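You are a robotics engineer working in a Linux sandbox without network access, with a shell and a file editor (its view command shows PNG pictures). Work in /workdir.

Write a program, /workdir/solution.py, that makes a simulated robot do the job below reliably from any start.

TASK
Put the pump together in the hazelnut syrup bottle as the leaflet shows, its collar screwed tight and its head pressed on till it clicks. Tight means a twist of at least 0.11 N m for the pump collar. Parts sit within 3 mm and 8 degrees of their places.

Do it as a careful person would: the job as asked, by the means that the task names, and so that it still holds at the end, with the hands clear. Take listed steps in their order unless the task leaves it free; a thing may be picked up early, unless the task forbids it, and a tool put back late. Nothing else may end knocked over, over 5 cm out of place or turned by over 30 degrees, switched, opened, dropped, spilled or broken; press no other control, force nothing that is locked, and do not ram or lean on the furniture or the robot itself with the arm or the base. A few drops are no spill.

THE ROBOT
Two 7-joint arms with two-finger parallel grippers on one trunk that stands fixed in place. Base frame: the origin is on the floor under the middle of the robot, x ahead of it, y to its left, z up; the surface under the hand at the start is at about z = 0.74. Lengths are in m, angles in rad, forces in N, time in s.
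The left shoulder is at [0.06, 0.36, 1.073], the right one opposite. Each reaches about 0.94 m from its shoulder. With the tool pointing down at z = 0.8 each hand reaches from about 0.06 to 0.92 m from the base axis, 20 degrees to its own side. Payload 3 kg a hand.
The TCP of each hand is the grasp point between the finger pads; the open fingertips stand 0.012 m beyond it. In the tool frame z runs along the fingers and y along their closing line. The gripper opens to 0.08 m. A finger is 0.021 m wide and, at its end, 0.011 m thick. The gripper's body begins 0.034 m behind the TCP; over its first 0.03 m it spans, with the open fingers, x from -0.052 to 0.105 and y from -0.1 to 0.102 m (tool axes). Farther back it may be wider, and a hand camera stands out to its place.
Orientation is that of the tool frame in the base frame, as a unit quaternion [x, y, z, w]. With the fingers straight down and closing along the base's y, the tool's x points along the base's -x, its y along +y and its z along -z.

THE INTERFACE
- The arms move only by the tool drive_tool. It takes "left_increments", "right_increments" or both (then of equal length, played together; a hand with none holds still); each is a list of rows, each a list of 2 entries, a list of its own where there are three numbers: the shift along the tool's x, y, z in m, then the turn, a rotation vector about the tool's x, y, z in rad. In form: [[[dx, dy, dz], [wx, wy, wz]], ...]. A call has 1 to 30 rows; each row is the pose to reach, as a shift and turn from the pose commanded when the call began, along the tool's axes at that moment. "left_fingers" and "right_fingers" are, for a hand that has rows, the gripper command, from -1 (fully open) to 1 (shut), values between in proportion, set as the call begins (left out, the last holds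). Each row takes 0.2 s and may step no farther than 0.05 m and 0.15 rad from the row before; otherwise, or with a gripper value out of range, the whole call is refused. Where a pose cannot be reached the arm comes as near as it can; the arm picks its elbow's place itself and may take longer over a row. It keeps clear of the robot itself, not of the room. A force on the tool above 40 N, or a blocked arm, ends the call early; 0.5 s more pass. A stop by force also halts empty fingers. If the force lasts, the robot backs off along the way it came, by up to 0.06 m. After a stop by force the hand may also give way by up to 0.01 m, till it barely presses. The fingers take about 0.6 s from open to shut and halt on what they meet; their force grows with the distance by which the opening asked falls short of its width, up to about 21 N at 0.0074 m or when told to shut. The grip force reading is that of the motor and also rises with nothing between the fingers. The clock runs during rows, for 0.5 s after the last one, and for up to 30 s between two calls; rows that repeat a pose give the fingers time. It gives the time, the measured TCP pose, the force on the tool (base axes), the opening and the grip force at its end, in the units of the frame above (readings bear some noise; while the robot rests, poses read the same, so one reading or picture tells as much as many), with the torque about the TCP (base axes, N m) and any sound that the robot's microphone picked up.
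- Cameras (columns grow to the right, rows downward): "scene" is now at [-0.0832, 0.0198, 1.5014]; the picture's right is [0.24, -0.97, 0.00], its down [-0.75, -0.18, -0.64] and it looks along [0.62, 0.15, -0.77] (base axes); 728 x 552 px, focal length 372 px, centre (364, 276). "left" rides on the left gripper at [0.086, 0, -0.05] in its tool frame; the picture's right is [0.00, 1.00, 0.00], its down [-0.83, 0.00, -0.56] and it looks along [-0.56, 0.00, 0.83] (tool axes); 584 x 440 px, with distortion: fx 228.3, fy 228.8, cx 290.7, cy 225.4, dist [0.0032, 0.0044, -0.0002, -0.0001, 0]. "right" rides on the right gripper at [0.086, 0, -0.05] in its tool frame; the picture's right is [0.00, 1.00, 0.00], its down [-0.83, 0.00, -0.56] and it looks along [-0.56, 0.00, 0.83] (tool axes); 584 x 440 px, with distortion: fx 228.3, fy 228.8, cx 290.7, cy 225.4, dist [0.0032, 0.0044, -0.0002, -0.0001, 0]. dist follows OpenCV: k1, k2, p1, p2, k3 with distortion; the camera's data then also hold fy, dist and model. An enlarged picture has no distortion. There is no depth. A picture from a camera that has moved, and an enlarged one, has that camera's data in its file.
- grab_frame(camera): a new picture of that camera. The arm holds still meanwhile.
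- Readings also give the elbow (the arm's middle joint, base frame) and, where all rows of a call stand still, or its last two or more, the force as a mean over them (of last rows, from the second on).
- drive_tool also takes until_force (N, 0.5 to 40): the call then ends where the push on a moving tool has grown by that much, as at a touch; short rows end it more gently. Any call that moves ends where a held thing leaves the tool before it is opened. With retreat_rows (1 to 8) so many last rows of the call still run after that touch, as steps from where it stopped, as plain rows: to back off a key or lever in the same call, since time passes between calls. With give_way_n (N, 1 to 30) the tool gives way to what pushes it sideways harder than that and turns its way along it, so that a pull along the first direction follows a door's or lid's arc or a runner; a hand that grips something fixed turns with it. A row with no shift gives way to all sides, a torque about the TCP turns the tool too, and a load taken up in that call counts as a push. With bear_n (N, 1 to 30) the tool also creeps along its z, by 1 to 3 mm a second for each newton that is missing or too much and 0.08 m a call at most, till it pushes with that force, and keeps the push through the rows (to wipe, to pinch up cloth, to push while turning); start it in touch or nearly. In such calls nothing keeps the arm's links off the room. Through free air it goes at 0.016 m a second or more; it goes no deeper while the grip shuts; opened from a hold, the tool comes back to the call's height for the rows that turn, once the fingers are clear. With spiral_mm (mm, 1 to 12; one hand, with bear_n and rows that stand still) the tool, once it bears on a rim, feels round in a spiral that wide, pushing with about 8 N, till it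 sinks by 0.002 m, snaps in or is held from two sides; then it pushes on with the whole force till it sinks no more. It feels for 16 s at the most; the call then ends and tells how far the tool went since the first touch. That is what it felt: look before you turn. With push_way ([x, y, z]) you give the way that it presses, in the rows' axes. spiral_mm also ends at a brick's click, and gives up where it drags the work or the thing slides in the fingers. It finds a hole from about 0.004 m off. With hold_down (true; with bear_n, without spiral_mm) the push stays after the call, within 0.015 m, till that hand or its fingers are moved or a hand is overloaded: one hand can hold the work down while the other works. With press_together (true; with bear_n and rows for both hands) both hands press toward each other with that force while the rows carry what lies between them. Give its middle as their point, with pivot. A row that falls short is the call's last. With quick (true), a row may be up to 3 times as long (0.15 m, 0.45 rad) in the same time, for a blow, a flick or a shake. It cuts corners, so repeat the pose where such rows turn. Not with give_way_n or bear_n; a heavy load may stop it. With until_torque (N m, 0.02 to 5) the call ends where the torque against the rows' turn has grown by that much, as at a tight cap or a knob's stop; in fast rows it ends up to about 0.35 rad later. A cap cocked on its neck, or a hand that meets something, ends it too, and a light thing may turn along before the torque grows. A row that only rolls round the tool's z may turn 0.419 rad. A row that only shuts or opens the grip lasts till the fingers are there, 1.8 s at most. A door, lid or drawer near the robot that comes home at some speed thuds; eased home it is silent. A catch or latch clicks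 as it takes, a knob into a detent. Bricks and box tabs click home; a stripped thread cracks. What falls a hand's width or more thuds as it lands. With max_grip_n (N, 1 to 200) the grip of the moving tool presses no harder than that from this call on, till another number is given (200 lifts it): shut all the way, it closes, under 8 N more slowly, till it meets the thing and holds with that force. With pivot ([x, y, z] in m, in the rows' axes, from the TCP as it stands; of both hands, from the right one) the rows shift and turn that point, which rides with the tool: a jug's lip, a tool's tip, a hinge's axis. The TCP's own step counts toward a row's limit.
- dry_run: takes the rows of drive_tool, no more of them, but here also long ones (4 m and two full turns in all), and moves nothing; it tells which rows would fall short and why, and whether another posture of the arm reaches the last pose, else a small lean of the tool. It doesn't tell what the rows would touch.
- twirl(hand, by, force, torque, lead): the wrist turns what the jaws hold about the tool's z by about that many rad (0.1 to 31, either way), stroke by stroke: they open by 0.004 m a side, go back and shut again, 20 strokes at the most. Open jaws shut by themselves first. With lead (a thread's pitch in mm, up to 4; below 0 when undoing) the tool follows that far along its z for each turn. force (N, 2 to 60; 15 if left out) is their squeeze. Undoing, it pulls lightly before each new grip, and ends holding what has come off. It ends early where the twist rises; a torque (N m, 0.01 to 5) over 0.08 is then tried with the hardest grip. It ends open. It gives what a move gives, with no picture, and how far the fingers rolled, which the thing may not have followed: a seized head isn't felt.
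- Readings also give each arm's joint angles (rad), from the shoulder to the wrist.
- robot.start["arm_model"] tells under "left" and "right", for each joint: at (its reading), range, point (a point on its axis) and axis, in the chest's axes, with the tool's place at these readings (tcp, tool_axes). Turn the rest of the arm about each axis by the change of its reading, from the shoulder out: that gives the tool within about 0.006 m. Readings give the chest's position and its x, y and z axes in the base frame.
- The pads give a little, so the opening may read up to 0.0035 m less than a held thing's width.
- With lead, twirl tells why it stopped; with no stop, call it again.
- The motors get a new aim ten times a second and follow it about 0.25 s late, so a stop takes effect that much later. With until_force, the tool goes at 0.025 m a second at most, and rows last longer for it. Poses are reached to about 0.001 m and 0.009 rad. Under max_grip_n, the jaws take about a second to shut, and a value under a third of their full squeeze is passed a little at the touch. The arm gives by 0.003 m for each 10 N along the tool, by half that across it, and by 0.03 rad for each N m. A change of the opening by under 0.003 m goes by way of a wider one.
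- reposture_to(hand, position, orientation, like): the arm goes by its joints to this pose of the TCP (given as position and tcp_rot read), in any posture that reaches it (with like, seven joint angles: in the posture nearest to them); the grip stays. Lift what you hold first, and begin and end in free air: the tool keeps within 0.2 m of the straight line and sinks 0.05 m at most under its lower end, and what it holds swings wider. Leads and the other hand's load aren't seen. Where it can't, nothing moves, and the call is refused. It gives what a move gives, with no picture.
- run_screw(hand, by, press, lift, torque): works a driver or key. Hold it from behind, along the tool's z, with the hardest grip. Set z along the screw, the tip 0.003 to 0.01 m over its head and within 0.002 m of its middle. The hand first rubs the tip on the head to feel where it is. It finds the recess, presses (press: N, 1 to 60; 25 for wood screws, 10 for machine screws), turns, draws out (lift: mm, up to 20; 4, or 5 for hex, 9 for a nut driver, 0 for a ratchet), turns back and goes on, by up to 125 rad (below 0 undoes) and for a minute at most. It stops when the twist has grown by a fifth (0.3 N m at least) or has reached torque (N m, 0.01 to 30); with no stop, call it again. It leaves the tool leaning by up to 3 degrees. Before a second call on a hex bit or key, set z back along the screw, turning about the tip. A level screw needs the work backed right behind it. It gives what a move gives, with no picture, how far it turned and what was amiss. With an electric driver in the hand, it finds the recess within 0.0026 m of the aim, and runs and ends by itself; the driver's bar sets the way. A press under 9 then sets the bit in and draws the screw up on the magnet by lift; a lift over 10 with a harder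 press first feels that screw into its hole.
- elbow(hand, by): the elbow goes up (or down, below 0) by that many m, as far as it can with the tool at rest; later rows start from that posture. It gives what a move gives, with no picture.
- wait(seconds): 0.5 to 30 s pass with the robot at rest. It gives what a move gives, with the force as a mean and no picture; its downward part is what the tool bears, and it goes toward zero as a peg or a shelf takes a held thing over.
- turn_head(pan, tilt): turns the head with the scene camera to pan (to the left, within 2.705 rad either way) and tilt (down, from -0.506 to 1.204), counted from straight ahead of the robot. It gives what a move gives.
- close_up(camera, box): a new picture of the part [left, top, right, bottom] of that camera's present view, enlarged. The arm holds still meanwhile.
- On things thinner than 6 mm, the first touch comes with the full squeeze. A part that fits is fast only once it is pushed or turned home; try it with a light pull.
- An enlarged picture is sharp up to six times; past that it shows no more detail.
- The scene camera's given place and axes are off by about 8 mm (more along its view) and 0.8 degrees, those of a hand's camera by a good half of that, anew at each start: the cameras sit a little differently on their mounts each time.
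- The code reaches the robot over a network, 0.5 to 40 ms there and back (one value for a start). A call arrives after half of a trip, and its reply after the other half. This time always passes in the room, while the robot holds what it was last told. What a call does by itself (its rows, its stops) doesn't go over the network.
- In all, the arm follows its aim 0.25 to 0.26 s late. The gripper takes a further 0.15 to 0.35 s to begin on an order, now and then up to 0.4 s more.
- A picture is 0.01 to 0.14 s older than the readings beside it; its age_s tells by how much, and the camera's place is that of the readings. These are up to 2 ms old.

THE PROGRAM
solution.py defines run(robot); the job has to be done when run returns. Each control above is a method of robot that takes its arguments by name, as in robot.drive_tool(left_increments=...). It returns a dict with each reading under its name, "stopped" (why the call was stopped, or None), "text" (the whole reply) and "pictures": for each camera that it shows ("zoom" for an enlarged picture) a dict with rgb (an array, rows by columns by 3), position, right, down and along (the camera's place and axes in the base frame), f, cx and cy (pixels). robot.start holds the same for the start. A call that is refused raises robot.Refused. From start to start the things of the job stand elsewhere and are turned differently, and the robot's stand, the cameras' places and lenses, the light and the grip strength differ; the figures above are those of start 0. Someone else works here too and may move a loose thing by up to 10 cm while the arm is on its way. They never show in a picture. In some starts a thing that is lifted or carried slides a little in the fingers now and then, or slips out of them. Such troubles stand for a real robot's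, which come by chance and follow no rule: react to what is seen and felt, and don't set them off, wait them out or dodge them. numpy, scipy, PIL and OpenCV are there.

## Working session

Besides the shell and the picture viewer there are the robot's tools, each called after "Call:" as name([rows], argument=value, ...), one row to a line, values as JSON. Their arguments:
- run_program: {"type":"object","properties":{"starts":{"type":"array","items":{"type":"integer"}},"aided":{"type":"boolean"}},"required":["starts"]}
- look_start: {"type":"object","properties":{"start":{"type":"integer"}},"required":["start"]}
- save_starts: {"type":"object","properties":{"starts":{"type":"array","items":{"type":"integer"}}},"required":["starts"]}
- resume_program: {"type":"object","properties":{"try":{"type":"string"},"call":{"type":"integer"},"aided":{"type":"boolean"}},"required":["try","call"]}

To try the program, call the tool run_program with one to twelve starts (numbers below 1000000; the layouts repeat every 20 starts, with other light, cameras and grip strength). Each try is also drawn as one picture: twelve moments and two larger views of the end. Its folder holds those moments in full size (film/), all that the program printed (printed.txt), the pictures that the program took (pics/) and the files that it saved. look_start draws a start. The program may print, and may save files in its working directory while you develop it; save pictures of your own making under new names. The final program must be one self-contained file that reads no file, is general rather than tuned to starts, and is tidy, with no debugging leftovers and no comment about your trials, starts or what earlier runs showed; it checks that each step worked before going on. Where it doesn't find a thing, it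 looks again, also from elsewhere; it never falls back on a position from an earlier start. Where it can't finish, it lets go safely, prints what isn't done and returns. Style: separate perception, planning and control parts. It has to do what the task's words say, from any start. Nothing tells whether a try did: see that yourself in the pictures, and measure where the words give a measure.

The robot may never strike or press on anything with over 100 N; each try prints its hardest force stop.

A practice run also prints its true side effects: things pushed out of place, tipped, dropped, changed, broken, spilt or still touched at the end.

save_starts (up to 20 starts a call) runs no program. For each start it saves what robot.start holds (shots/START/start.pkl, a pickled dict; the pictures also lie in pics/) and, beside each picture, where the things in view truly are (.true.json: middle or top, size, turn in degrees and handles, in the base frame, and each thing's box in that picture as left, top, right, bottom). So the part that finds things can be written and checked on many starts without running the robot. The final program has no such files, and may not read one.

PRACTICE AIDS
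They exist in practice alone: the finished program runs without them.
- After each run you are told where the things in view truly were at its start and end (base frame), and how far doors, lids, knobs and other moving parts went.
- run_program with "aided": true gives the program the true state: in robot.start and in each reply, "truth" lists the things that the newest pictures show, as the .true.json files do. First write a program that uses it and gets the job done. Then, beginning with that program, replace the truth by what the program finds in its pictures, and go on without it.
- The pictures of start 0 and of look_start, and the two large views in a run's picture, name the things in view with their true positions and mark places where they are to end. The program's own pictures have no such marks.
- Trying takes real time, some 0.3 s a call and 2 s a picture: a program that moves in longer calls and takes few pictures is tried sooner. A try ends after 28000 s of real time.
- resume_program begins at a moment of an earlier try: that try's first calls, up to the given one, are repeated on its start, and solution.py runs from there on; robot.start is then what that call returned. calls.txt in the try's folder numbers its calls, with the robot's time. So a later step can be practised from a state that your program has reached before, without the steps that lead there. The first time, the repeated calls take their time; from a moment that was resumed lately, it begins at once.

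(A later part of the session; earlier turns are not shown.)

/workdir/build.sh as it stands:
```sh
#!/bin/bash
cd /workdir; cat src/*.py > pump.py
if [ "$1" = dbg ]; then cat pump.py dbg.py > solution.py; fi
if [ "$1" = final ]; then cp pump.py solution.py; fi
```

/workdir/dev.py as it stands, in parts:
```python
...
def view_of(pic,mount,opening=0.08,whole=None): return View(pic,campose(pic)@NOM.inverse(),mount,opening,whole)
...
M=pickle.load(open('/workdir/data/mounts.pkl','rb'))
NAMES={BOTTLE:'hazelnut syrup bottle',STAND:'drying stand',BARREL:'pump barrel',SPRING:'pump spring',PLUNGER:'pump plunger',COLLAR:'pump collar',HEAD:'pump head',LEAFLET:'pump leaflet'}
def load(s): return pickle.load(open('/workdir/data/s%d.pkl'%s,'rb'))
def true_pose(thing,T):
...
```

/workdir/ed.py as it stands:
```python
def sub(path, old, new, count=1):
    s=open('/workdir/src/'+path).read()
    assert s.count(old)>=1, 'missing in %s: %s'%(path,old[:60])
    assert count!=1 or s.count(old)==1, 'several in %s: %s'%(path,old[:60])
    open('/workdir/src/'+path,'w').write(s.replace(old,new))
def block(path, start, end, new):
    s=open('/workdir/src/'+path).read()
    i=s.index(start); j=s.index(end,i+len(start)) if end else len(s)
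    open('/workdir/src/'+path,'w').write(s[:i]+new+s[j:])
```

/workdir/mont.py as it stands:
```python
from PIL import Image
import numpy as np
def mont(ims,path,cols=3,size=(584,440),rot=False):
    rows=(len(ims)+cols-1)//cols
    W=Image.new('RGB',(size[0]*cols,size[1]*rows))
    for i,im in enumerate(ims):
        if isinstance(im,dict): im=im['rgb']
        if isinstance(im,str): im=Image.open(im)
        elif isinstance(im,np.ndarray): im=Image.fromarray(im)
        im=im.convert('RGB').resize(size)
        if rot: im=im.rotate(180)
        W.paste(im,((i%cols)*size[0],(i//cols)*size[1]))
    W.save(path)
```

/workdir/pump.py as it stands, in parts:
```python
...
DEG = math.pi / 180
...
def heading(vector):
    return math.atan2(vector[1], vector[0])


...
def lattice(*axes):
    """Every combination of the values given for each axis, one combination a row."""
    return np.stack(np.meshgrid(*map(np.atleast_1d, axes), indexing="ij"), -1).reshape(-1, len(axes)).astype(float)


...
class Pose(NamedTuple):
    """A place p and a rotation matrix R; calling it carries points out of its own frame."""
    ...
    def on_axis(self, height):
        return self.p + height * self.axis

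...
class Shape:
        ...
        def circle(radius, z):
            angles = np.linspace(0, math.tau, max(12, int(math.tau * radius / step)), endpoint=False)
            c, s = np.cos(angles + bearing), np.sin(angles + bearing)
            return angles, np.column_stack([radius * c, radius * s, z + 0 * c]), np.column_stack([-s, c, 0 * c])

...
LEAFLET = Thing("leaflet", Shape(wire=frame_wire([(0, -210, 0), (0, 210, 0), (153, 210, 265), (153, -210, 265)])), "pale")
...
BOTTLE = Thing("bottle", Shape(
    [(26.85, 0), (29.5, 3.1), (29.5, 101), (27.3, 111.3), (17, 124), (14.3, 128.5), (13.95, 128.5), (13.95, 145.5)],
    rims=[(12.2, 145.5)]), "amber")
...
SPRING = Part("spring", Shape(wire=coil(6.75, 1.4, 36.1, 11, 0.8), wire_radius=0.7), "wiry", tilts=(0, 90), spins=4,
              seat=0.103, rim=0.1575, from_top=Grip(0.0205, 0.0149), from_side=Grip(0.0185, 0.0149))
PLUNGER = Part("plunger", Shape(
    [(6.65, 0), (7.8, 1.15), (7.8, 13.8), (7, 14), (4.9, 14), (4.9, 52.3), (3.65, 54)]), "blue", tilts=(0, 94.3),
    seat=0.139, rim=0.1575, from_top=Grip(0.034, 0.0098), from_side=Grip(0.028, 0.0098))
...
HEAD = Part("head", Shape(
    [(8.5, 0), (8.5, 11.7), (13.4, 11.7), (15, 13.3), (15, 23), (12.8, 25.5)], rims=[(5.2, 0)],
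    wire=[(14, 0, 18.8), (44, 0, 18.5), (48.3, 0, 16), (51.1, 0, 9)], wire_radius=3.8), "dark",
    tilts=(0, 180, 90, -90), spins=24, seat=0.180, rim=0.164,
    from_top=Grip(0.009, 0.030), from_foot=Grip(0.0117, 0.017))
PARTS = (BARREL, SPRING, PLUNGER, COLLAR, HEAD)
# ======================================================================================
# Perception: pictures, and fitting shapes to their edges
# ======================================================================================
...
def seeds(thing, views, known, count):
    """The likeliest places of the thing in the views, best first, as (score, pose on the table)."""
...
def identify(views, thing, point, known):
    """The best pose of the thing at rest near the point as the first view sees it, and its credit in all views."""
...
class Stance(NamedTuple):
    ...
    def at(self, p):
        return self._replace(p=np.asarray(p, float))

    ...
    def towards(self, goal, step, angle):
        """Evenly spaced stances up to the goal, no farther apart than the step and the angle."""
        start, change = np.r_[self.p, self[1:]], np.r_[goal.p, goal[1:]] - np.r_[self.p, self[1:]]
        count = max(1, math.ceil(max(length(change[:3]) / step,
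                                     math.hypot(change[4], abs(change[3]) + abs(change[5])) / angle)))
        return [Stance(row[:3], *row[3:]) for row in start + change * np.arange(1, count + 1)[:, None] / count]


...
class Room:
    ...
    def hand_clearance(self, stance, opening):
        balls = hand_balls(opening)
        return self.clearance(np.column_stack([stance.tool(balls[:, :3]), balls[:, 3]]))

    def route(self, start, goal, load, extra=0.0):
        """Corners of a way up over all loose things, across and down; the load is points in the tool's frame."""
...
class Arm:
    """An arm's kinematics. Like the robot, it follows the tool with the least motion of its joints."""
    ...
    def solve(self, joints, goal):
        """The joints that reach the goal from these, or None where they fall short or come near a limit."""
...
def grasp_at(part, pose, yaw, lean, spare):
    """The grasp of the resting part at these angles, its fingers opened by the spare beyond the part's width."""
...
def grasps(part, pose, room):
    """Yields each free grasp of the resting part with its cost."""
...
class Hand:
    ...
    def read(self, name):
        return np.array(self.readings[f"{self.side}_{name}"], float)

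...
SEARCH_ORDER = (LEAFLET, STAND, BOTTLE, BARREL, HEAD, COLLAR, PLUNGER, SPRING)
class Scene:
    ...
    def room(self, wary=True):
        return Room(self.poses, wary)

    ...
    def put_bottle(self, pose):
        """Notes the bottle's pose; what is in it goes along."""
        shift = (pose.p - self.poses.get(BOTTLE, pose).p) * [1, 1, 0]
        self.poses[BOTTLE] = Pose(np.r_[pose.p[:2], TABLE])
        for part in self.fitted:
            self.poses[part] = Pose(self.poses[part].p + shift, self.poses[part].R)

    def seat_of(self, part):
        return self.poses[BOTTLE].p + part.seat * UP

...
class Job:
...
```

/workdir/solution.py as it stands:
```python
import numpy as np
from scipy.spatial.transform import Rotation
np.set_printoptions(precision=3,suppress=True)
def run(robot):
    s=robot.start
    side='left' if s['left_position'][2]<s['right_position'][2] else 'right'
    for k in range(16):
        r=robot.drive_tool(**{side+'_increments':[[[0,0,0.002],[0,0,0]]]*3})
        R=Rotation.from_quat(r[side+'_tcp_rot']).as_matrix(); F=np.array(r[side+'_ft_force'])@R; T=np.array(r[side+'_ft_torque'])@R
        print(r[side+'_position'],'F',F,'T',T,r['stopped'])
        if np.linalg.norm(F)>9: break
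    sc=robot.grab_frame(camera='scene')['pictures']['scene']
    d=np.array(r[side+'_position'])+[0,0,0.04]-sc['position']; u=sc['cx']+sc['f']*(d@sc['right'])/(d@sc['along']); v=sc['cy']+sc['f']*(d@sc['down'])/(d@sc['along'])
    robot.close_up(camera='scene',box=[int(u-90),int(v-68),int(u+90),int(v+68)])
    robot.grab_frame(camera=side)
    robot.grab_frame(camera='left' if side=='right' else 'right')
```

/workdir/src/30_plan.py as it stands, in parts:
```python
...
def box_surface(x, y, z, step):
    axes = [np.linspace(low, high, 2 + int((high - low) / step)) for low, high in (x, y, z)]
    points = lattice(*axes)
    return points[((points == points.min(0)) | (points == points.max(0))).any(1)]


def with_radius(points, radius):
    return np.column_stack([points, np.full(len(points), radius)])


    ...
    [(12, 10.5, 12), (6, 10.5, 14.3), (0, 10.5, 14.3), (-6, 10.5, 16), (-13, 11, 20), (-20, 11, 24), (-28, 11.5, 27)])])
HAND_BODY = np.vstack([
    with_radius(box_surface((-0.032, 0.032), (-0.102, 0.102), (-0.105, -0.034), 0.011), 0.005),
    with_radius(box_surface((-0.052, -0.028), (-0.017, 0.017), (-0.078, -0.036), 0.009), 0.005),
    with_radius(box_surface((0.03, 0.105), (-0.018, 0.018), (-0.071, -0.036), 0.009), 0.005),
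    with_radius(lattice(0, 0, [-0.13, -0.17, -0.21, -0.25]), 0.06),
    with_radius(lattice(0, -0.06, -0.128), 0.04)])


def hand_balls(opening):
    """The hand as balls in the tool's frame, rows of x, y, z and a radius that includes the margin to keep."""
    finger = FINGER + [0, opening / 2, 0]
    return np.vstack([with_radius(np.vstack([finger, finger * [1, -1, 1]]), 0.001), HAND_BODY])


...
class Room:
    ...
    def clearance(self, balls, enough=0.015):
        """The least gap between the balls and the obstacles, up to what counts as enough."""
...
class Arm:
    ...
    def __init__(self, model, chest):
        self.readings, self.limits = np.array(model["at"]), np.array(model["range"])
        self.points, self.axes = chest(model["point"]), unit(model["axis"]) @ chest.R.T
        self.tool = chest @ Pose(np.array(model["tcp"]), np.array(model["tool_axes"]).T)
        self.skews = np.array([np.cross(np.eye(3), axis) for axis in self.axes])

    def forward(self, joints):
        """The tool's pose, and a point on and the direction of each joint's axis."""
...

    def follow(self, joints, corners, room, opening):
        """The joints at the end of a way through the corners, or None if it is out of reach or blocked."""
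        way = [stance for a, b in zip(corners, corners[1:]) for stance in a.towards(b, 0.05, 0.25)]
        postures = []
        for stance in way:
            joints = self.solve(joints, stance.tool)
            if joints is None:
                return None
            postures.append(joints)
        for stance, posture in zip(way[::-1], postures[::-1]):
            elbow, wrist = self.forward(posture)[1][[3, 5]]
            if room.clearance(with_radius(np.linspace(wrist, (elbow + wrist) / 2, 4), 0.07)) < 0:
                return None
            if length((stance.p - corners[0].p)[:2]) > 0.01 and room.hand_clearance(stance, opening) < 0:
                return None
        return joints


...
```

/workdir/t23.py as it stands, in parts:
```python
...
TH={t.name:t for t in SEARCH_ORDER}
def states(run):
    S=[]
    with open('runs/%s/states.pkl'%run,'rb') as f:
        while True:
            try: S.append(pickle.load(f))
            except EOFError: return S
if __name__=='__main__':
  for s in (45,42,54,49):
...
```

View /workdir/pics/m.png

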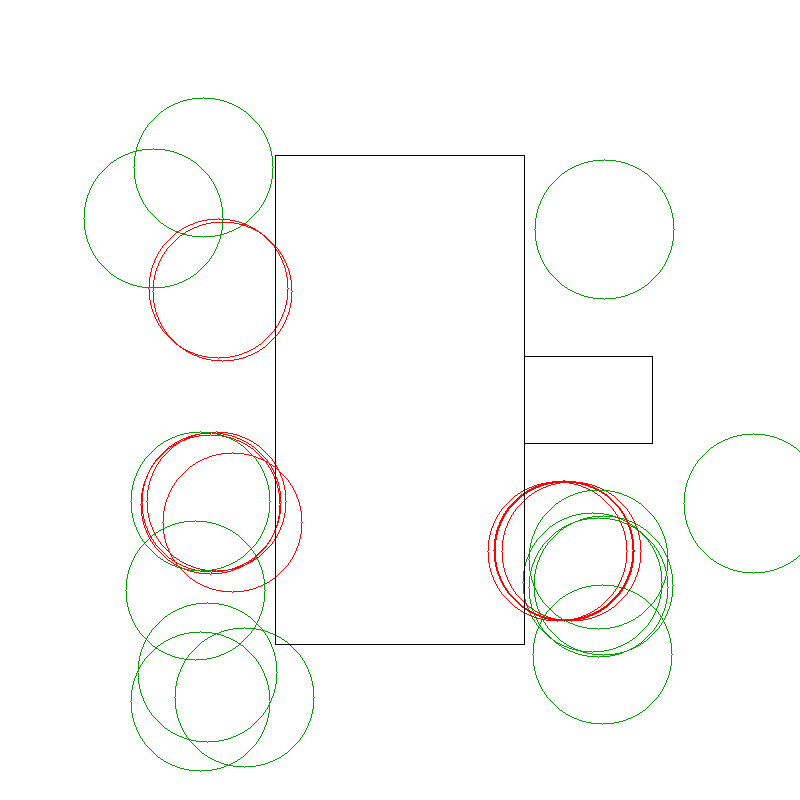

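```bash
cd /workdir && python3 - <<'E'
from ed import *
block('30_plan.py','HAND_BODY = np.vstack([','def hand_balls','''HAND_BODY = np.vstack([
    with_radius(box_surface((-0.044, 0.044), (-0.094, 0.094), (-0.1, -0.042), 0.011), 0.0115),
    with_radius(box_surface((0.05, 0.103), (-0.016, 0.016), (-0.085, -0.038), 0.009), 0.007),
    with_radius(lattice(0, 0, [-0.13, -0.17, -0.21, -0.25]), 0.06),
    with_radius(lattice(0, [-0.065, 0.065], -0.125), 0.04)])


''')
sub('30_plan.py','''        self.skews = np.array([np.cross(np.eye(3), axis) for axis in self.axes])
''','''        self.skews = np.array([np.cross(np.eye(3), axis) for axis in self.axes])
        self.inward = -np.sign(model["point"][0][1])
''')
sub('30_plan.py','''    def follow(self, joints''','''    def forearm(self, joints):
        """The forearm as balls; at the wrist it stands out toward the other arm."""
        _, points, axes = self.forward(joints)
        wrist, middle = points[5], (points[3] + points[5]) / 2
        bulge = wrist + 0.09 * self.inward * axes[5]
        return with_radius(np.vstack([np.linspace(wrist, middle, 4), np.linspace(bulge, middle, 4), (wrist + bulge) / 2]), 0.07)

    def follow(self, joints''')
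sub('30_plan.py','''            elbow, wrist = self.forward(posture)[1][[3, 5]]
            if room.clearance(with_radius(np.linspace(wrist, (elbow + wrist) / 2, 4), 0.07)) < 0:
''','''            if room.clearance(self.forearm(posture)) < 0:
''')
E
./build.sh dbg; (python3 t16.py 0 > o1.txt 2>&1 &  python3 t16.py 1 > o2.txt 2>&1; wait); cat o1.txt o2.txt | sort
```

```text
20 bar l y   0 l  0 o16 c 4 | spr l y -15 l  0 o16 c 7 | plu l y-150 l 15 o16 c 4 | col l y -60 l  0 o16 c 3 | hea l y -65 l  0 o16 c 7 7s
21 bar r y   0 l  0 o16 c 4 | spr r y  15 l-15 o16 c 6 | no hand can grip the plunger where it is | col r y   0 l-15 o16 c 4 | no hand can grip the head where it is 15s
22 bar l y   0 l  0 o16 c 4 | spr l y -15 l  0 o16 c 7 | plu l y   0 l  0 o16 c 7 | col l y -75 l  0 o16 c 0 | hea l y  -6 l  0 o16 c 7 8s
23 bar l y   0 l  0 o16 c 4 | spr r y  15 l-15 o16 c 7 | plu r y   0 l-15 o16 c 7 | col r y   0 l  0 o16 c 3 | hea r y 215 l  0 o16 c 7 7s
24 bar l y   0 l  0 o16 c 4 | spr r y  15 l  0 o16 c 5 | plu r y   0 l-15 o16 c 7 | col r y   0 l-15 o16 c 4 | hea r y  -3 l  0 o16 c 7 8s
25 bar l y   0 l  0 o16 c 4 | spr l y -30 l  0 o16 c 7 | plu l y   0 l  0 o16 c 7 | col l y -75 l  0 o16 c 2 | no hand can grip the head where it is 7s
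26 bar l y   0 l  0 o16 c 4 | spr r y -15 l-15 o16 c 7 | plu r y 120 l  0 o16 c 7 | col l y   0 l  0 o16 c 3 | hea r y  64 l-30 o16 c 7 10s
27 bar r y   0 l  0 o16 c 4 | spr r y -15 l  0 o16 c 7 | plu r y   0 l  0 o16 c 7 | col r y   0 l  0 o16 c 3 | no hand can grip the head where it is 7s
28 bar l y   0 l  0 o16 c 4 | spr l y -90 l  0 o16 c 7 | plu l y   0 l  0 o16 c 7 | col l y   0 l  0 o16 c 3 | hea l y  26 l  0 o16 c 7 7s
29 bar l y   0 l  0 o16 c 4 | spr l y   7 l  0 o16 c 3 | plu l y   0 l  0 o16 c 7 | col l y   0 l  0 o16 c 3 | no hand can grip the head where it is 15s
30 bar l y   0 l  0 o16 c 4 | no hand can grip the spring where it is | plu l y   0 l-30 o16 c 7 | col r y   0 l-15 o16 c 4 | hea r y  57 l-30 o16 c 5 21s
31 bar r y   0 l  0 o16 c 4 | spr r y  60 l  0 o16 c 3 | plu r y   0 l  0 o16 c 7 | col r y  30 l  0 o16 c 3 | hea r y  16 l  0 o16 c 7 7s
32 bar r y   0 l  0 o16 c 4 | spr r y -15 l  0 o16 c 7 | plu r y   0 l  0 o16 c 7 | col r y   0 l-15 o16 c 4 | hea r y  91 l  0 o16 c 7 8s
33 bar l y   0 l  0 o16 c 4 | spr r y  30 l  0 o16 c 7 | plu r y   0 l  0 o16 c 7 | col l y   0 l  0 o16 c 3 | hea r y  20 l  0 o16 c 7 7s
34 bar r y   0 l  0 o16 c 4 | spr l y-105 l  0 o16 c 6 | plu l y -75 l 30 o16 c 7 | col r y   0 l  0 o16 c 3 | hea r y   3 l  0 o16 c 7 7s
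35 bar l y   0 l  0 o16 c 4 | spr r y -45 l  0 o16 c 6 | plu r y   0 l  0 o16 c 7 | col l y   0 l  0 o16 c 3 | hea l y -41 l  0 o16 c 7 6s
36 bar l y   0 l  0 o16 c 4 | spr l y -15 l  0 o16 c 6 | plu l y-105 l  0 o16 c 7 | col r y  15 l  0 o16 c 3 | hea r y -12 l  0 o16 c 1 7s
37 bar l y   0 l  0 o16 c 4 | spr l y -45 l-15 o16 c 7 | plu r y   0 l  0 o16 c 7 | col r y   0 l  0 o16 c 3 | hea l y -78 l 15 o16 c 3 RELAY 8s
38 bar r y   0 l  0 o16 c 4 | spr r y   0 l  0 o16 c 6 | plu r y  15 l  0 o16 c 7 | col r y   0 l  0 o16 c 3 | hea r y   6 l  0 o16 c 7 6s
39 bar l y   0 l  0 o16 c 4 | spr l y -45 l  0 o16 c 6 | plu l y   0 l  0 o16 c 7 | col l y   0 l  0 o16 c 3 | hea l y  -7 l  0 o16 c 7 7s
```

```bash
cd /workdir && cat dev.py | head -40; cat > t25.py <<'E'
from dev import *
class R:
    Refused=RuntimeError
def setup(s):
    d=load(s); T=d['truth']; r=R(); r.start=d['start']; job=Job(r); sc=job.scene
    V={side:view_of(d['wide'][side]['pictures'][side],M[s][side]) for side in('left','right')}
    p=seeds(LEAFLET,list(V.values()),{},1)[0][1]; sc.poses[LEAFLET]=Pose(p((0.01,0,0)),p.R)
    for th in SEARCH_ORDER[1:]:
        p=true_pose(th,T)
        if np.isnan(p.R).any():
            z=view_of(d['zoom']['left'][NAMES[th]],M[s]['left'],whole=V['left']); p=identify([z],th,p.p,sc.poses)[1]
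        sc.poses[th]=p
    spout=heading(sc.poses[BOTTLE].R[:,0]); sc.put_bottle(sc.poses[BOTTLE])
    for h in job.hands:
        h.ready_joints=h.arm.follow(h.joints,[h.stance,h.stance.at([*h.stance.p[:2],1.09]),h.lookout],sc.room(),0.08)
    return job,spout
def draw(sc,title,W=500):
    im=np.full((W,W,3),255,np.uint8); P=lambda p:(int(W/2-p[1]*W/0.8),int((1.0-p[0])*W/0.8))
    for th,p in sc.poses.items():
        for q in p(th.shape.skin): cv2.circle(im,P(q),1,{'amber':(0,120,255),'dark':(0,0,0),'blue':(255,0,0),'wiry':(0,160,0),'ivory':(0,200,200)}.get(th.tone,(160,160,160)),-1)
    cv2.putText(im,title,(5,W-10),0,0.7,(0,0,255),2)
    return im
if __name__=='__main__':
    ims=[]; L={}
    for s in range(20,40):
        job,spout=setup(s); ims.append(draw(job.scene,str(s),400)); L[s]=({t.name:tuple(p) for t,p in job.scene.poses.items()},spout,[h.ready_joints for h in job.hands],{k:v for k,v in job.hands[0].robot.start.items() if k!='truth'})
    pickle.dump(L,open('data/layouts.pkl','wb'))
    cv2.imwrite('pics/m.png',np.vstack([np.hstack(ims[k:k+5]) for k in range(0,20,5)]))
E
python3 t25.py
```

```text
import pickle,glob,json,sys,time
from pump import *
from PIL import Image
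from mont import mont
np.set_printoptions(precision=4,suppress=True,linewidth=200)
CAM_P=np.array([0.0863,0,-0.0507]); CAM_R=np.column_stack([[0,1,0],unit([-0.8269,0,-0.5623]),unit([-0.5623,0,0.8269])])
NOM=Pose(CAM_P,CAM_R)
def campose(pic):
    U,_,V=np.linalg.svd(np.column_stack([pic['right'],pic['down'],pic['along']])); return Pose(np.array(pic['position'],float),U@V)
def view_of(pic,mount,opening=0.08,whole=None): return View(pic,campose(pic)@NOM.inverse(),mount,opening,whole)
def truth_pose(t):
    n=t['name']; yaw=t['yaw']*DEG-math.pi/2; c=np.array(t['centre'],float)
    if t['tilt']>20: return None
    if 'head' in n: c=c-0.0195*np.array([math.cos(yaw),math.sin(yaw),0])
    c[2]=t['foot_top_z'][0]; return Pose(c,about_z(yaw))
def overlay(view,items,k=2,crop=None,im=None):
    im=cv2.resize(view.rgb,None,fx=k,fy=k,interpolation=cv2.INTER_CUBIC)
    allp=[]
    for it in items:
        shape,pose=it[:2]; P=view.project(outline(view,shape,pose,0.7*MM,it[2] if len(it)>2 else ())[0]); allp.append(P)
        for u,v in (P+0.5)*k-0.5:
            if abs(u)<1e4 and abs(v)<1e4: cv2.circle(im,(int(round(u)),int(round(v))),1 if k>2 else 0,(255,255,0),-1)
    if crop and allp and len(np.vstack(allp)):
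        P=np.vstack(allp)*k; c=(P.min(0)+P.max(0))/2; h=max(np.ptp(P,axis=0).max()*crop/2,30)
        im=cv2.getRectSubPix(im,(int(2*h),int(2*h)),tuple(map(float,c)))
    return im

M=pickle.load(open('/workdir/data/mounts.pkl','rb'))
NAMES={BOTTLE:'hazelnut syrup bottle',STAND:'drying stand',BARREL:'pump barrel',SPRING:'pump spring',PLUNGER:'pump plunger',COLLAR:'pump collar',HEAD:'pump head',LEAFLET:'pump leaflet'}
def load(s): return pickle.load(open('/workdir/data/s%d.pkl'%s,'rb'))
def true_pose(thing,T):
    t=T[NAMES[thing]]; c=np.array(t['centre'],float); yaw=t['yaw']*DEG; z=t['foot_top_z'][0]
    if thing is LEAFLET: return Pose(c,about_z(yaw))
    if thing is STAND: R=about_z(yaw); return Pose(np.r_[c[:2],z]-R[:,0]*0.078,R)
    if t['tilt']<20: return truth_pose(t)
    if t['tilt']>160:
        R=about_z(yaw+math.pi/2)@turn([math.pi,0,0]); return Pose(np.r_[c[:2],t['foot_top_z'][1]]-(0.0195*R[:,0] if thing is HEAD else 0),R)
    return Pose(c,np.eye(3)*np.nan)
```

View /workdir/pics/m.png

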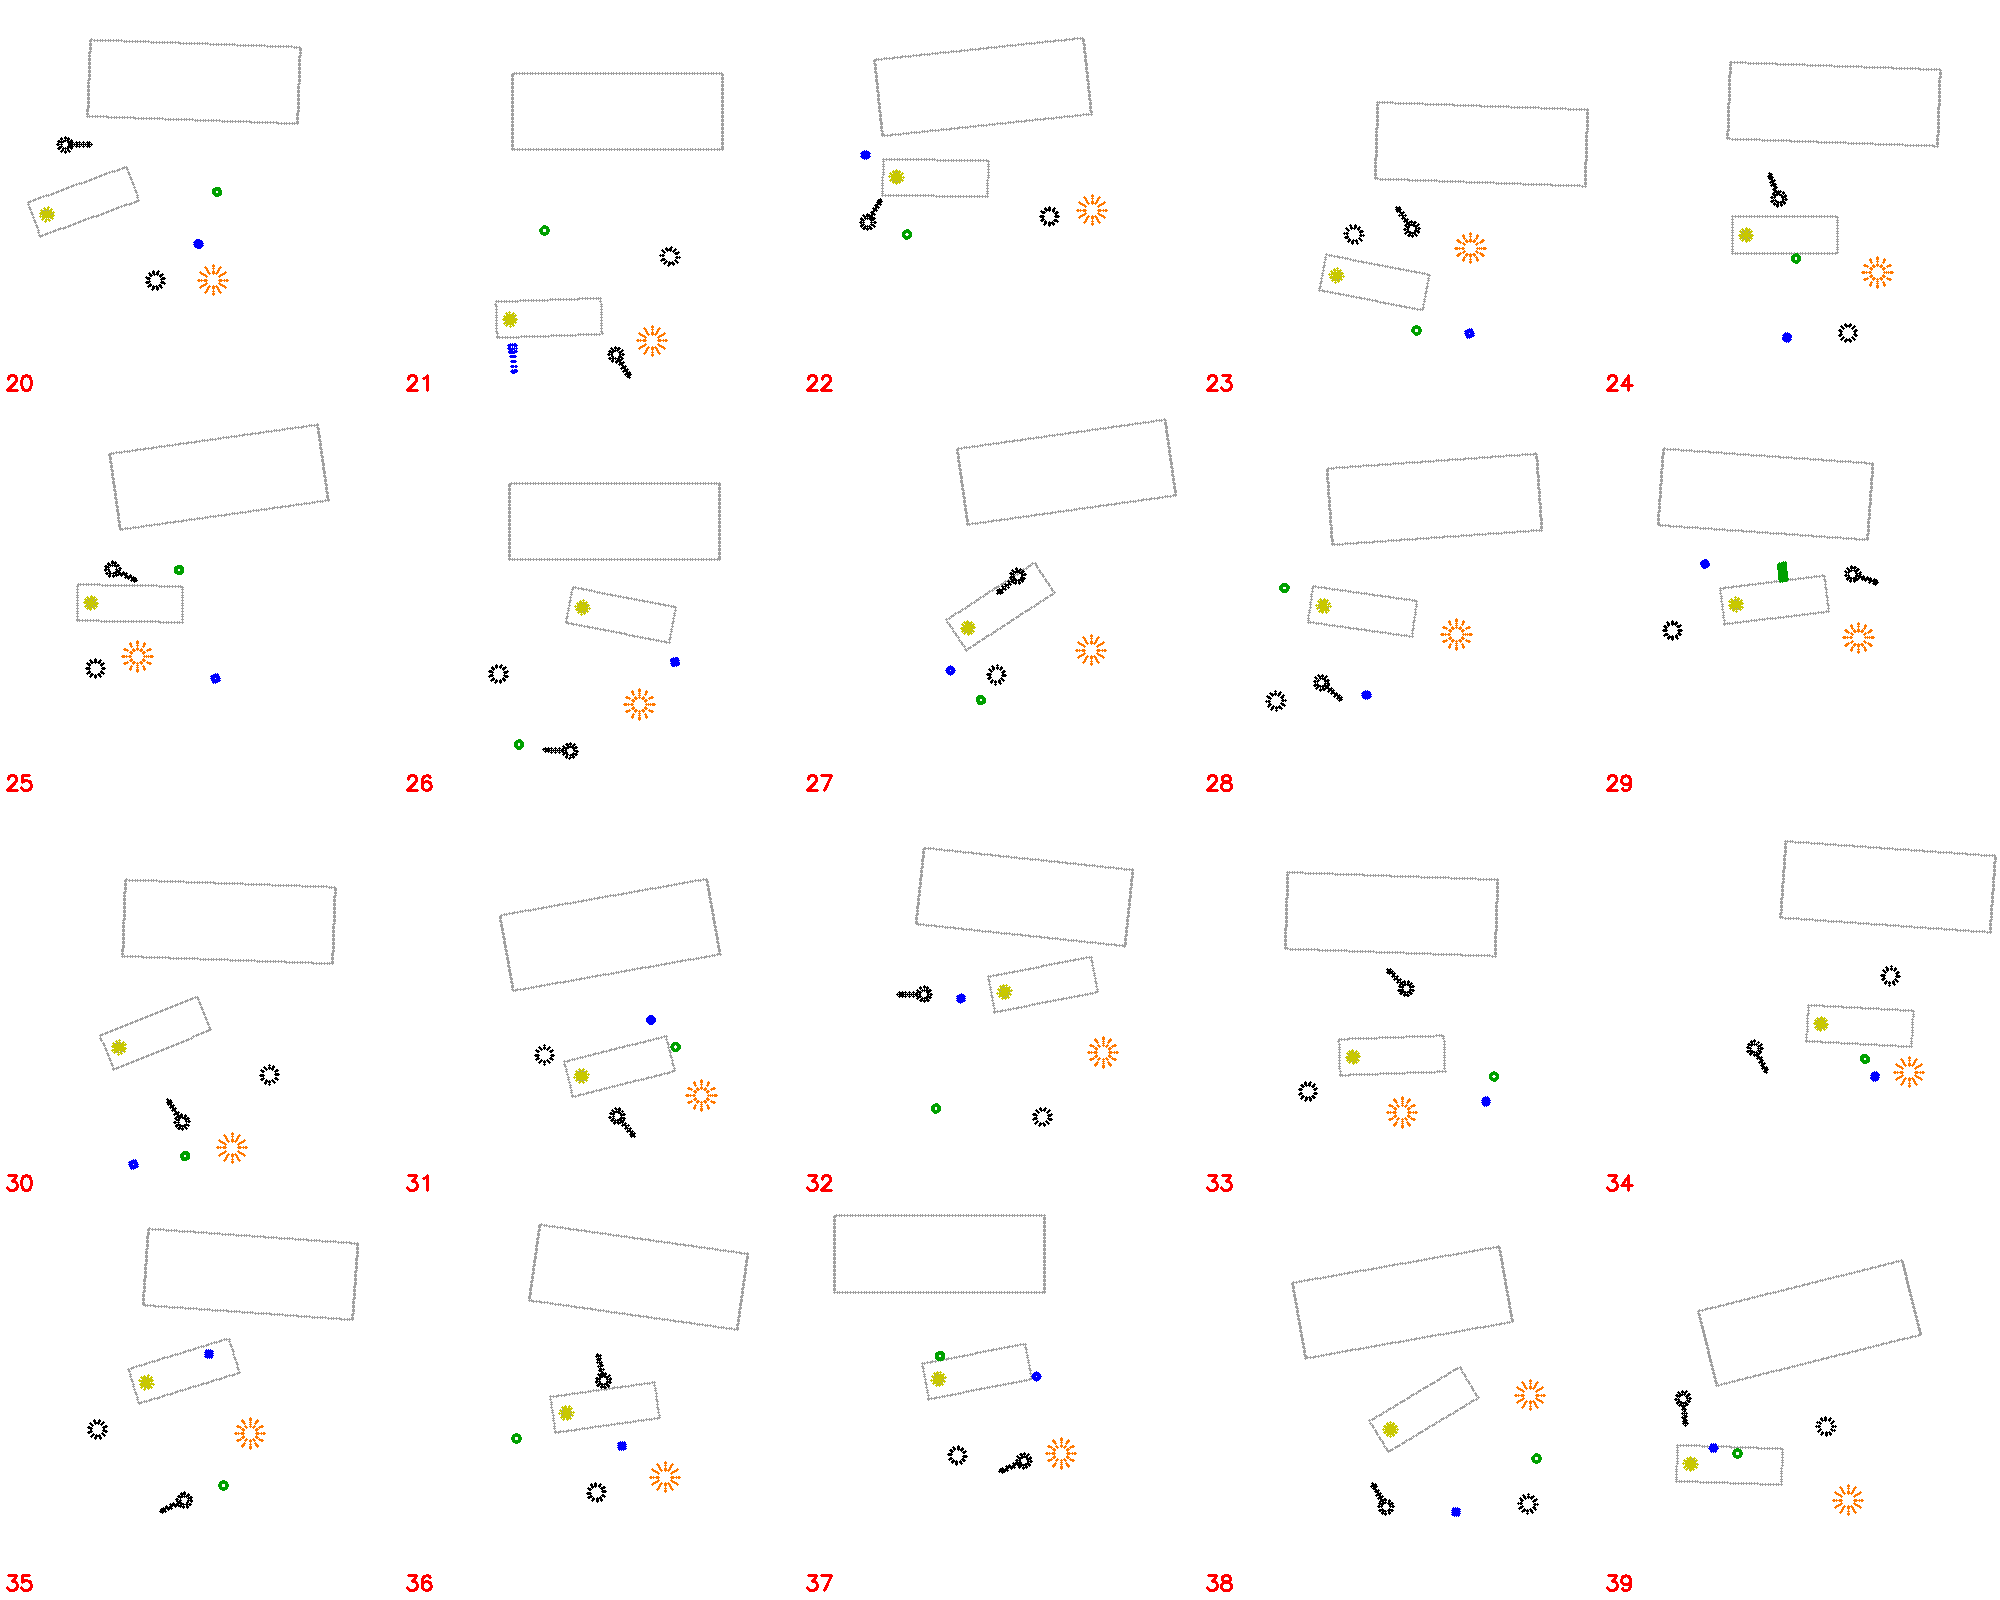

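```bash
cd /workdir && cat > lay.py <<'E'
from pump import *
import pickle,sys,time
np.set_printoptions(precision=3,suppress=True,linewidth=200)
LAY=pickle.load(open('/workdir/data/layouts.pkl','rb')); TH={t.name:t for t in SEARCH_ORDER}
class R: Refused=RuntimeError
def setup(s,upto=None):
    poses,spout,ready,start=LAY[s]; r=R(); r.start=start; job=Job(r); sc=job.scene
    sc.poses={TH[k]:Pose(*p) for k,p in poses.items()}
    for h,j in zip(job.hands,ready): h.ready_joints=j
    for part in PARTS:
        if part is upto or upto is None: break
        sc.poses[part]=Pose(sc.seat_of(part)); sc.fitted.append(part)
    if upto is HEAD: job.spout=spout
    return job,spout
E
cat > t26.py <<'E'
from lay import *
for s,part in ((21,PLUNGER),(21,HEAD),(25,HEAD),(27,HEAD),(29,HEAD),(30,SPRING),(37,HEAD)):
    job,spout=setup(s,part); sc=job.scene; room=sc.room(False); G=list(grasps(part,sc.poses[part],room))
    print('==',s,part.name,sc.poses[part].p,'bottle',sc.poses[BOTTLE].p,len(G),'spout',spout/DEG)
    for c,g in sorted(G,key=lambda x:x[0])[:14]:
        out=[]
        for h in job.hands:
            for laps in (-1,0,1):
                st=g.stance._replace(yaw=g.stance.yaw+laps*math.tau)
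                if not -4.6<st.yaw*h.sign<2: continue
                corners=[h.lookout]+room.route(h.lookout,st,np.zeros((0,3))); j=h.ready_joints; why='ok'
                way=[x for a,b in zip(corners,corners[1:]) for x in a.towards(b,0.05,0.25)]
                for x in way:
                    j0=j; j=h.arm.solve(j,x.tool)
                    if j is None: why='reach %s'%j0.round(1); break
                    f=room.clearance(h.arm.forearm(j))
                    if f<0: why='forearm %.3f'%f
                    if room.hand_clearance(x,g.opening)<0: why='hand %.3f at %.3f'%(room.hand_clearance(x,g.opening),x.p[2])
                out.append('%s%4.0f %s'%(h.side[0],st.yaw/DEG,why))
        print('  lean %3.0f'%(g.stance.lean/DEG),' | '.join(out))
E
python3 t26.py
```

```text
== 21 plunger [0.31  0.175 0.749] bottle [ 0.318 -0.104  0.74 ] 2 spout -30.999999999999993
  lean -10 l   3 reach [ 0.5 -0.5  0.2  3.   0.3  0.9  0.5] | r   3 forearm -0.025
  lean   0 l   3 reach [ 0.4 -0.7  0.3  2.9  0.2  1.   0.5] | r   3 forearm -0.039
== 21 head [ 0.291 -0.032  0.765] bottle [ 0.318 -0.104  0.74 ] 0 spout -30.999999999999993
== 25 head [0.661 0.175 0.74 ] bottle [0.487 0.125 0.74 ] 1 spout 95.0
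  lean -30 l-103 forearm -0.036 | r-103 reach [0.4 0.5 0.3 1.7 0.3 0.8 1.9] | r 257 reach [ 0.2  0.7  0.6  1.6 -0.3  0.5 -3.4]
== 27 head [ 0.648 -0.036  0.752] bottle [ 0.5   -0.182  0.74 ] 0 spout 80.00000000000001
== 29 head [ 0.651 -0.106  0.765] bottle [ 0.524 -0.117  0.74 ] 4 spout -73.0
  lean   0 l-150 forearm -0.030 | r 210 forearm -0.018
  lean   0 l  30 forearm -0.029 | r  30 forearm -0.022
  lean -15 l-150 forearm -0.030 | r 210 forearm -0.052
  lean  15 l  30 forearm -0.029 | r  30 forearm -0.051
== 30 spring [0.288 0.03  0.74 ] bottle [ 0.304 -0.064  0.74 ] 13 spout -71.0
  lean   0 l -90 forearm -0.061 | r -90 reach [ 0.  -0.4  0.9  2.6  0.4  0.8  1.7]
  lean   0 l -75 forearm -0.058 | r -75 reach [ 0.  -0.3  1.   2.6  0.4  0.8  1.8]
  lean   0 l -60 forearm -0.056 | r -60 reach [-0.1 -0.1  1.1  2.5  0.2  0.7  2. ]
  lean   0 l-105 forearm -0.062 | r-105 reach [-0.  -0.4  1.   2.6  0.5  0.8  2. ] | r 255 forearm -0.066
  lean  15 l-105 forearm -0.046 | r-105 reach [-0.  -0.5  1.   2.6  0.3  1.   1.8] | r 255 forearm -0.047
  lean  15 l -45 forearm -0.064 | r -45 forearm -0.111
  lean -15 l-225 forearm -0.031 | r 135 forearm -0.052
  lean  15 l -60 forearm -0.092 | r -60 reach [-0.1 -0.4  1.2  2.5  0.2  0.8  1.8]
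  lean  15 l-120 forearm -0.041 | r 240 forearm -0.037
  lean -15 l  60 forearm -0.019 | r  60 forearm -0.024
  lean  30 l-105 forearm -0.073 | r-105 reach [-0.1 -0.5  1.1  2.5  0.2  1.1  1.9] | r 255 forearm -0.032
  lean  30 l-120 forearm -0.049 | r 240 forearm -0.009
  lean -30 l  60 forearm -0.001 | r  60 forearm -0.001
== 37 head [ 0.478 -0.048  0.74 ] bottle [ 0.493 -0.122  0.74 ] 3 spout -108.0
  lean  15 l -78 ok | r -78 reach [-0.1 -0.   0.8  2.3 -0.2  0.9  2. ]
  lean  15 l -90 ok | r -90 reach [-0.1 -0.2  0.8  2.4 -0.1  0.9  1.8]
  lean  15 l -66 ok | r -66 reach [-0.1 -0.1  0.8  2.4 -0.2  0.9  1.7]
```

```bash
cd /workdir && cat > t27.py <<'E'
from t23 import *
def link5(arm,j):
    tool,pts,ax=arm.forward(j); y=arm.inward*ax[5]; z=ax[4]*np.sign(ax[4]@(pts[5]-pts[3])); x=np.cross(y,z); x*=np.sign(x[2])
    return pts[5],np.column_stack([x,y,z])
for s in (45,49):
    run='023_start%d'%s; txt=open('runs/%s/printed.txt'%run).read()
    stops={int(a):b for a,b in re.findall(r'\[(\d+)\] stopped: (.*forearm.*)',txt)}
    for n,st in states(run):
        if not any(abs(n-k)<4 for k in stops): continue
        side=st['worker']; r=st['readings']; chest=Pose(np.array(r["chest position"]), np.array(r["chest axes"]).T)
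        arm=Arm(st['start']['arm_model'][side],chest); j=np.array(r[side+'_joint angles']); o,F=link5(arm,j)
        print(s,n,r[side+'_position'],[(Pose(*st['poses'][k]).on_axis(TH[k].shape.height)-o)@F for k in ('plunger','collar')],'up',F[2])
import lay
for s,part,side,yaw,lean in ((30,SPRING,1,60,-15),(21,PLUNGER,1,3,0),(21,PLUNGER,1,3,-10),(29,HEAD,0,30,0),(29,HEAD,1,30,0),(25,HEAD,0,-103,-30)):
    job,_=lay.setup(s,part); h=job.hands[side]; room=job.scene.room(False); g=grasp_at(part,job.scene.poses[part],yaw*DEG,lean*DEG,0.016)
    j=h.ready_joints; c=[h.lookout]+room.route(h.lookout,g.stance,np.zeros((0,3)))
    for x in [x for a,b in zip(c,c[1:]) for x in a.towards(b,0.05,0.25)]: j=h.arm.solve(j,x.tool)
    o,F=link5(h.arm,j); top=job.scene.mouth
    print(s,part.name,h.side,'top',(top-o)@F,'up',F[2],np.array([room.clearance(b[None],0.1) for b in h.arm.forearm(j)]))
E
python3 t27.py; grep -n -A3 "choose_grasp \['plunger" runs/023_start41/printed.txt | head; grep -n -B3 -A8 forearm runs/023_start49/printed.txt | head -40 | cut -c1-200
```

```text
45 438 [0.6656, 0.1657, 0.8178] [array([-0.06 ,  0.124,  0.021]), array([-0.077,  0.134,  0.041])] up [ 0.569 -0.359 -0.74 ]
45 462 [0.666, 0.167, 0.8189] [array([-0.059,  0.124,  0.022]), array([-0.076,  0.134,  0.042])] up [ 0.564 -0.363 -0.742]
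45 486 [0.6631, 0.1705, 0.8068] [array([-0.048,  0.12 ,  0.019]), array([-0.064,  0.13 ,  0.04 ])] up [ 0.544 -0.359 -0.759]
45 510 [0.6631, 0.1709, 0.8058] [array([-0.048,  0.12 ,  0.019]), array([-0.064,  0.131,  0.04 ])] up [ 0.546 -0.356 -0.759]
45 534 [0.6639, 0.169, 0.8206] [array([-0.058,  0.124,  0.026]), array([-0.075,  0.135,  0.047])] up [ 0.56  -0.365 -0.744]
45 558 [0.6626, 0.1707, 0.8057] [array([-0.048,  0.12 ,  0.018]), array([-0.065,  0.13 ,  0.039])] up [ 0.545 -0.357 -0.759]
30 spring right top [-0.087 -0.035  0.069] up [ 0.397  0.062 -0.916] [ 0.042  0.05   0.038  0.026 -0.024 -0.008  0.009  0.026  0.019]
21 plunger right top [-0.197 -0.02  -0.044] up [ 0.514 -0.    -0.858] [ 0.05   0.045  0.04   0.035 -0.039 -0.015  0.01   0.035  0.005]
21 plunger right top [-0.184 -0.077 -0.047] up [ 0.502  0.168 -0.848] [ 0.062  0.055  0.049  0.043 -0.025 -0.002  0.02   0.043  0.018]
29 head left top [-0.026  0.1    0.032] up [ 0.785 -0.    -0.619] [ 0.034  0.062  0.1    0.1   -0.029  0.03   0.097  0.1   -0.005]
29 head right top [-0.048  0.046  0.016] up [ 0.552  0.    -0.834] [-0.005  0.026  0.08   0.1   -0.006  0.018  0.074  0.1   -0.022]
25 head left top [-0.032  0.108 -0.012] up [ 0.485 -0.35  -0.801] [ 0.038  0.039  0.073  0.1   -0.036 -0.003  0.058  0.1   -0.003]
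42:  [130 t=162 real=459] choose_grasp ['plunger']
43-     -> right p [274.92 172.1  755.15] yaw 3 lean -10 open 26
44-    [137] track plunger su 0.93 vi 1.00 moved [0.52 0.07 0.14] err [-0.6  0.6 -0. ] tilt 94.5/94 true [0.285, 0.172, 0.747]
45-    [140] track plunger su 0.66 vi 1.00 moved [ 0.81 -0.09  0.28] err [0.2 0.5 0.2] tilt 94.6/94 true [0.285, 0.172, 0.747]
121-     -> left p [ 652.01 -104.46  766.6 ] yaw 30 lean 0 open 33
122-    [323] track head su 0.74 vi 1.00 moved [-1.33 -1.16 -0.1 ] err [-0.3  0.1 -0.5] tilt 179.4/180 true [0.645, -0.124, 0.753] dyaw -179.3
123-    [326] track head su 0.65 vi 1.00 moved [ 1.08  0.64 -0.01] err [ 0.7  0.3 -0.3] tilt 179.9/180 true [0.645, -0.124, 0.753] dyaw 179.9
124:      [332] stopped: stopped in row 6 (left hand): the arm was blocked (forearm on something outside); the comm
125-Could not press on the head yet: the fingers did not close on the head
126-  <state 336>
127-  [336 t=460 real=1025] recover []
128-    [345] track drying stand su 0.81 vi 1.00 moved [-1.17 -1.35  0.87] err [-2.1 -0.7  6.1] tilt 0.4/0 true [0.6, 0.051, 0.773]
129-    [346] track bottle su 0.81 vi 0.57 moved [-1.48 -0.66  0.01] err [-1.6  0.3  0.8] tilt 0.9/0 true [0.524, -0.117, 0.812] yaw 17.0 collar [[0.524, -0.117, 0.887], 123.0]
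130-    [347] track head su 0.66 vi 1.00 moved [-3.09  0.01 -0.03] err [-1.8  0.3 -0.4] tilt 179.9/180 true [0.645, -0.124, 0.753] dyaw -177.3
131-  <state 347>
132-  [347 t=474 real=1047] choose_grasp ['head']
--
144-     -> left p [ 652.16 -104.74  766.46] yaw 30 lean 0 open 33
145-    [380] track head su 0.73 vi 1.00 moved [-1.04 -0.52 -0.11] err [-0.2  0.3 -0.3] tilt 178.8/180 true [0.645, -0.124, 0.753] dyaw -179.7
146-    [383] track head su 0.66 vi 1.00 moved [1.26 0.77 0.02] err [ 0.9  0.6 -0.1] tilt 178.4/180 true [0.645, -0.124, 0.753] dyaw 179.3
147:      [391] stopped: stopped in row 6 (left hand): the arm was blocked (forearm on something outside); the comm
148-Could not press on the head yet: the fingers did not close on the head
149-  <state 395>
150-  [395 t=549 real=1139] recover []
151-    [404] track drying stand su 0.92 vi 1.00 moved [-1.63 -0.87  1.59] err [-1.9 -0.6  6. ] tilt 0.3/0 true [0.6, 0.051, 0.773]
152-    [405] track bottle su 0.79 vi 0.57 moved [-1.36 -0.77  0.01] err [-1.4  0.1  0.8] tilt 1.0/0 true [0.524, -0.117, 0.812] yaw 17.0 collar [[0.524, -0.117, 0.887], 123.0]
153-    [406] track head su 0.51 vi 1.00 moved [-3.13 -0.53 -0.01] err [-4.3  1.2 -0.2] tilt 178.5/180 true [0.645, -0.124, 0.753] dyaw 174.2
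154-    [407] track head su 0.72 vi 0.32 moved [-1.16 -0.39 -0.03] err [-0.9  0.5  0. ] tilt 177.9/180 true [0.645, -0.124, 0.753] dyaw 178.7
155-    [409] identify head near [ 650. -100.] credit 0.60 err [-1.9  0.3 -0.2] tilt 179.9/180 true [0.645, -0.124, 0.753] dyaw -177.7
```

```bash
cd /workdir && grep -n -E "press|lined|adjust|label|track head|hold head|track collar" runs/023_start56/printed.txt | tail -48 | cut -c1-190; ls runs/023_start56/ | tail -30 | head -24 | tr '\n' ' '
```

```text
138:    [354] track head su 0.67 vi 1.00 moved [ 0.68 -0.88  0.34] err [ 2.  -0.4 -1.2] tilt 1.4/3 true [0.462, -0.123, 0.932] dyaw 1.0
139:    [354] track head su 0.80 vi 1.00 moved [ 2.07 -1.85  2.79] err [ 0.3 -0.2  1.3] tilt 3.0/3 true [0.462, -0.123, 0.932] dyaw -0.4
140:   lined 2.0094381604164115 0.44356197782933166 3.0202994478328753
141:  [354 t=468 real=1007] adjust_head ['right', '', '', '']
143:  [362 t=483 real=1024] find_label []
145:   label 25.49999999999999
147:   label 24.500000000000004
149:    [374] track collar su 0.87 vi 0.85 moved [ 0.51 -1.53  3.34] err [-0.8 -0.1  1. ] tilt 0.3/0 true [0.443, -0.132, 0.887]
151:    [376] track head su 0.95 vi 1.00 moved [-0.79 -0.   -0.62] err [ 0.6 -0.2 -0.1] tilt 8.0/8 true [0.462, -0.12, 0.931] dyaw 0.7
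152:    [376] track head su 0.72 vi 1.00 moved [-0.47  0.08 -1.59] err [ 1.7 -0.3  0.3] tilt 7.2/8 true [0.462, -0.12, 0.931] dyaw 4.0
153:    [376] track head su 0.66 vi 1.00 moved [-0.55 -0.11 -1.44] err [-13.1  33.4   4.7] tilt 7.5/8 true [0.462, -0.12, 0.931] dyaw -138.4
154:   lined 4.8158802099537255 -2.6979781731689685 8.008131966176174
155:  [376 t=503 real=1053] adjust_head ['right', '', '', '']
156:  [384 t=518 real=1069] find_label []
158:   label 25.49999999999999
160:   label 24.500000000000004
162:    [395] track collar su 0.79 vi 0.86 moved [ 1.23 -0.91  3.36] err [-1.2 -0.3  1. ] tilt 0.3/0 true [0.443, -0.132, 0.887]
164:    [397] track head su 0.74 vi 1.00 moved [0.04 0.1  1.01] err [ 1.6 -0.5 -1.3] tilt 5.9/8 true [0.463, -0.122, 0.931] dyaw -0.6
165:    [397] track head su 0.87 vi 1.00 moved [-1.47 -0.88 -1.05] err [-0.3 -0.7  1.1] tilt 6.6/8 true [0.463, -0.122, 0.931] dyaw -0.5
166:    [397] track head su 0.65 vi 1.00 moved [-1.52 -0.95  0.04] err [-8.3 12.3  2.7] tilt 6.9/8 true [0.463, -0.122, 0.931] dyaw -46.4
167:   lined 3.7668409347203453 2.5247574605743694 6.647902746114453
168:  [397 t=534 real=1094] adjust_head ['right', '', '', '']
175:  [418 t=564 real=1131] find_label []
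177:   label 25.49999999999999
179:   label 24.500000000000004
181:    [428] track collar su 0.78 vi 0.85 moved [ 0.83 -0.73  2.25] err [-0.6 -0.  -0.1] tilt 0.3/0 true [0.443, -0.132, 0.887]
183:    [430] track head su 0.66 vi 1.00 moved [-0.54  0.19 -0.17] err [ 1.1  0.2 -1.3] tilt 5.2/8 true [0.463, -0.121, 0.931] dyaw -1.3
184:    [430] track head su 0.50 vi 1.00 moved [-0.94  0.02 -1.38] err [ 4.6 -2.  -1.1] tilt 4.9/8 true [0.463, -0.121, 0.931] dyaw 12.9
185:    [430] track head su 0.77 vi 1.00 moved [-1.31 -0.91 -0.37] err [-0.5 -0.2  0.6] tilt 6.6/8 true [0.463, -0.121, 0.931] dyaw -0.2
186:   lined 4.338752333902193 0.23895117407583905 6.627038803323503
187:  [430 t=584 real=1162] adjust_head ['right', '', '', '']
188:  [438 t=598 real=1182] find_label []
190:   label 25.49999999999999
192:   label 24.500000000000004
194:    [450] track collar su 0.84 vi 0.85 moved [ 1.35 -0.82  3.26] err [-1.   0.1  0.9] tilt 0.2/0 true [0.443, -0.132, 0.887]
196:    [452] track head su 0.70 vi 1.00 moved [-0.06 -0.29  0.49] err [ 1.5  0.4 -1.5] tilt 6.2/8 true [0.463, -0.121, 0.931] dyaw -0.1
197:    [452] track head su 0.56 vi 1.00 moved [-1.51 -0.42 -0.94] err [-7.6 13.5  0.6] tilt 6.0/8 true [0.463, -0.121, 0.931] dyaw -47.9
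198:    [452] track head su 0.83 vi 1.00 moved [-1.66 -1.12 -0.94] err [-0.3  0.3  0.9] tilt 6.6/8 true [0.463, -0.121, 0.931] dyaw -0.5
199:   lined 3.7851350472573575 0.5421620505190565 6.612546704158569
200:  [452 t=619 real=1217] adjust_head ['right', '', '', '']
201:  [460 t=633 real=1234] find_label []
203:   label 25.49999999999999
205:   label 24.500000000000004
207:    [472] track collar su 0.76 vi 0.85 moved [ 1.34 -0.89  3.15] err [-1.1 -0.1  0.8] tilt 0.0/0 true [0.443, -0.132, 0.887]
209:    [474] track head su 0.69 vi 1.00 moved [-0.19 -0.44  1.69] err [ 1.3  0.2 -1.5] tilt 3.7/7 true [0.464, -0.123, 0.931] dyaw -1.7
210:    [474] track head su 0.55 vi 1.00 moved [ 0.06 -1.58  1.51] err [ 4.7 -2.2 -1.4] tilt 4.8/7 true [0.464, -0.123, 0.931] dyaw 12.7
211:    [474] track head su 0.69 vi 1.00 moved [-0.18 -1.45  0.71] err [ 1.3  0.2 -1.5] tilt 3.7/7 true [0.464, -0.123, 0.931] dyaw -1.7
212:   lined 2.542949251933516 1.709934153639558 3.72967678860916
dbg_0395_collar.jpg dbg_0396_bottle.jpg dbg_0397_head.jpg dbg_0417_stand.jpg dbg_0418_bottle.jpg dbg_0422_bottle.jpg dbg_0425_bottle.jpg dbg_0427_bottle.jpg dbg_0428_collar.jpg dbg_0429_bottle.jpg dbg_0430_head.jpg dbg_0444_bottle.jpg dbg_0447_bottle.jpg dbg_0449_bottle.jpg dbg_0450_collar.jpg dbg_0451_bottle.jpg dbg_0452_head.jpg dbg_0466_bottle.jpg dbg_0469_bottle.jpg dbg_0471_bottle.jpg dbg_0472_collar.jpg dbg_0473_bottle.jpg dbg_0474_head.jpg film 
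```

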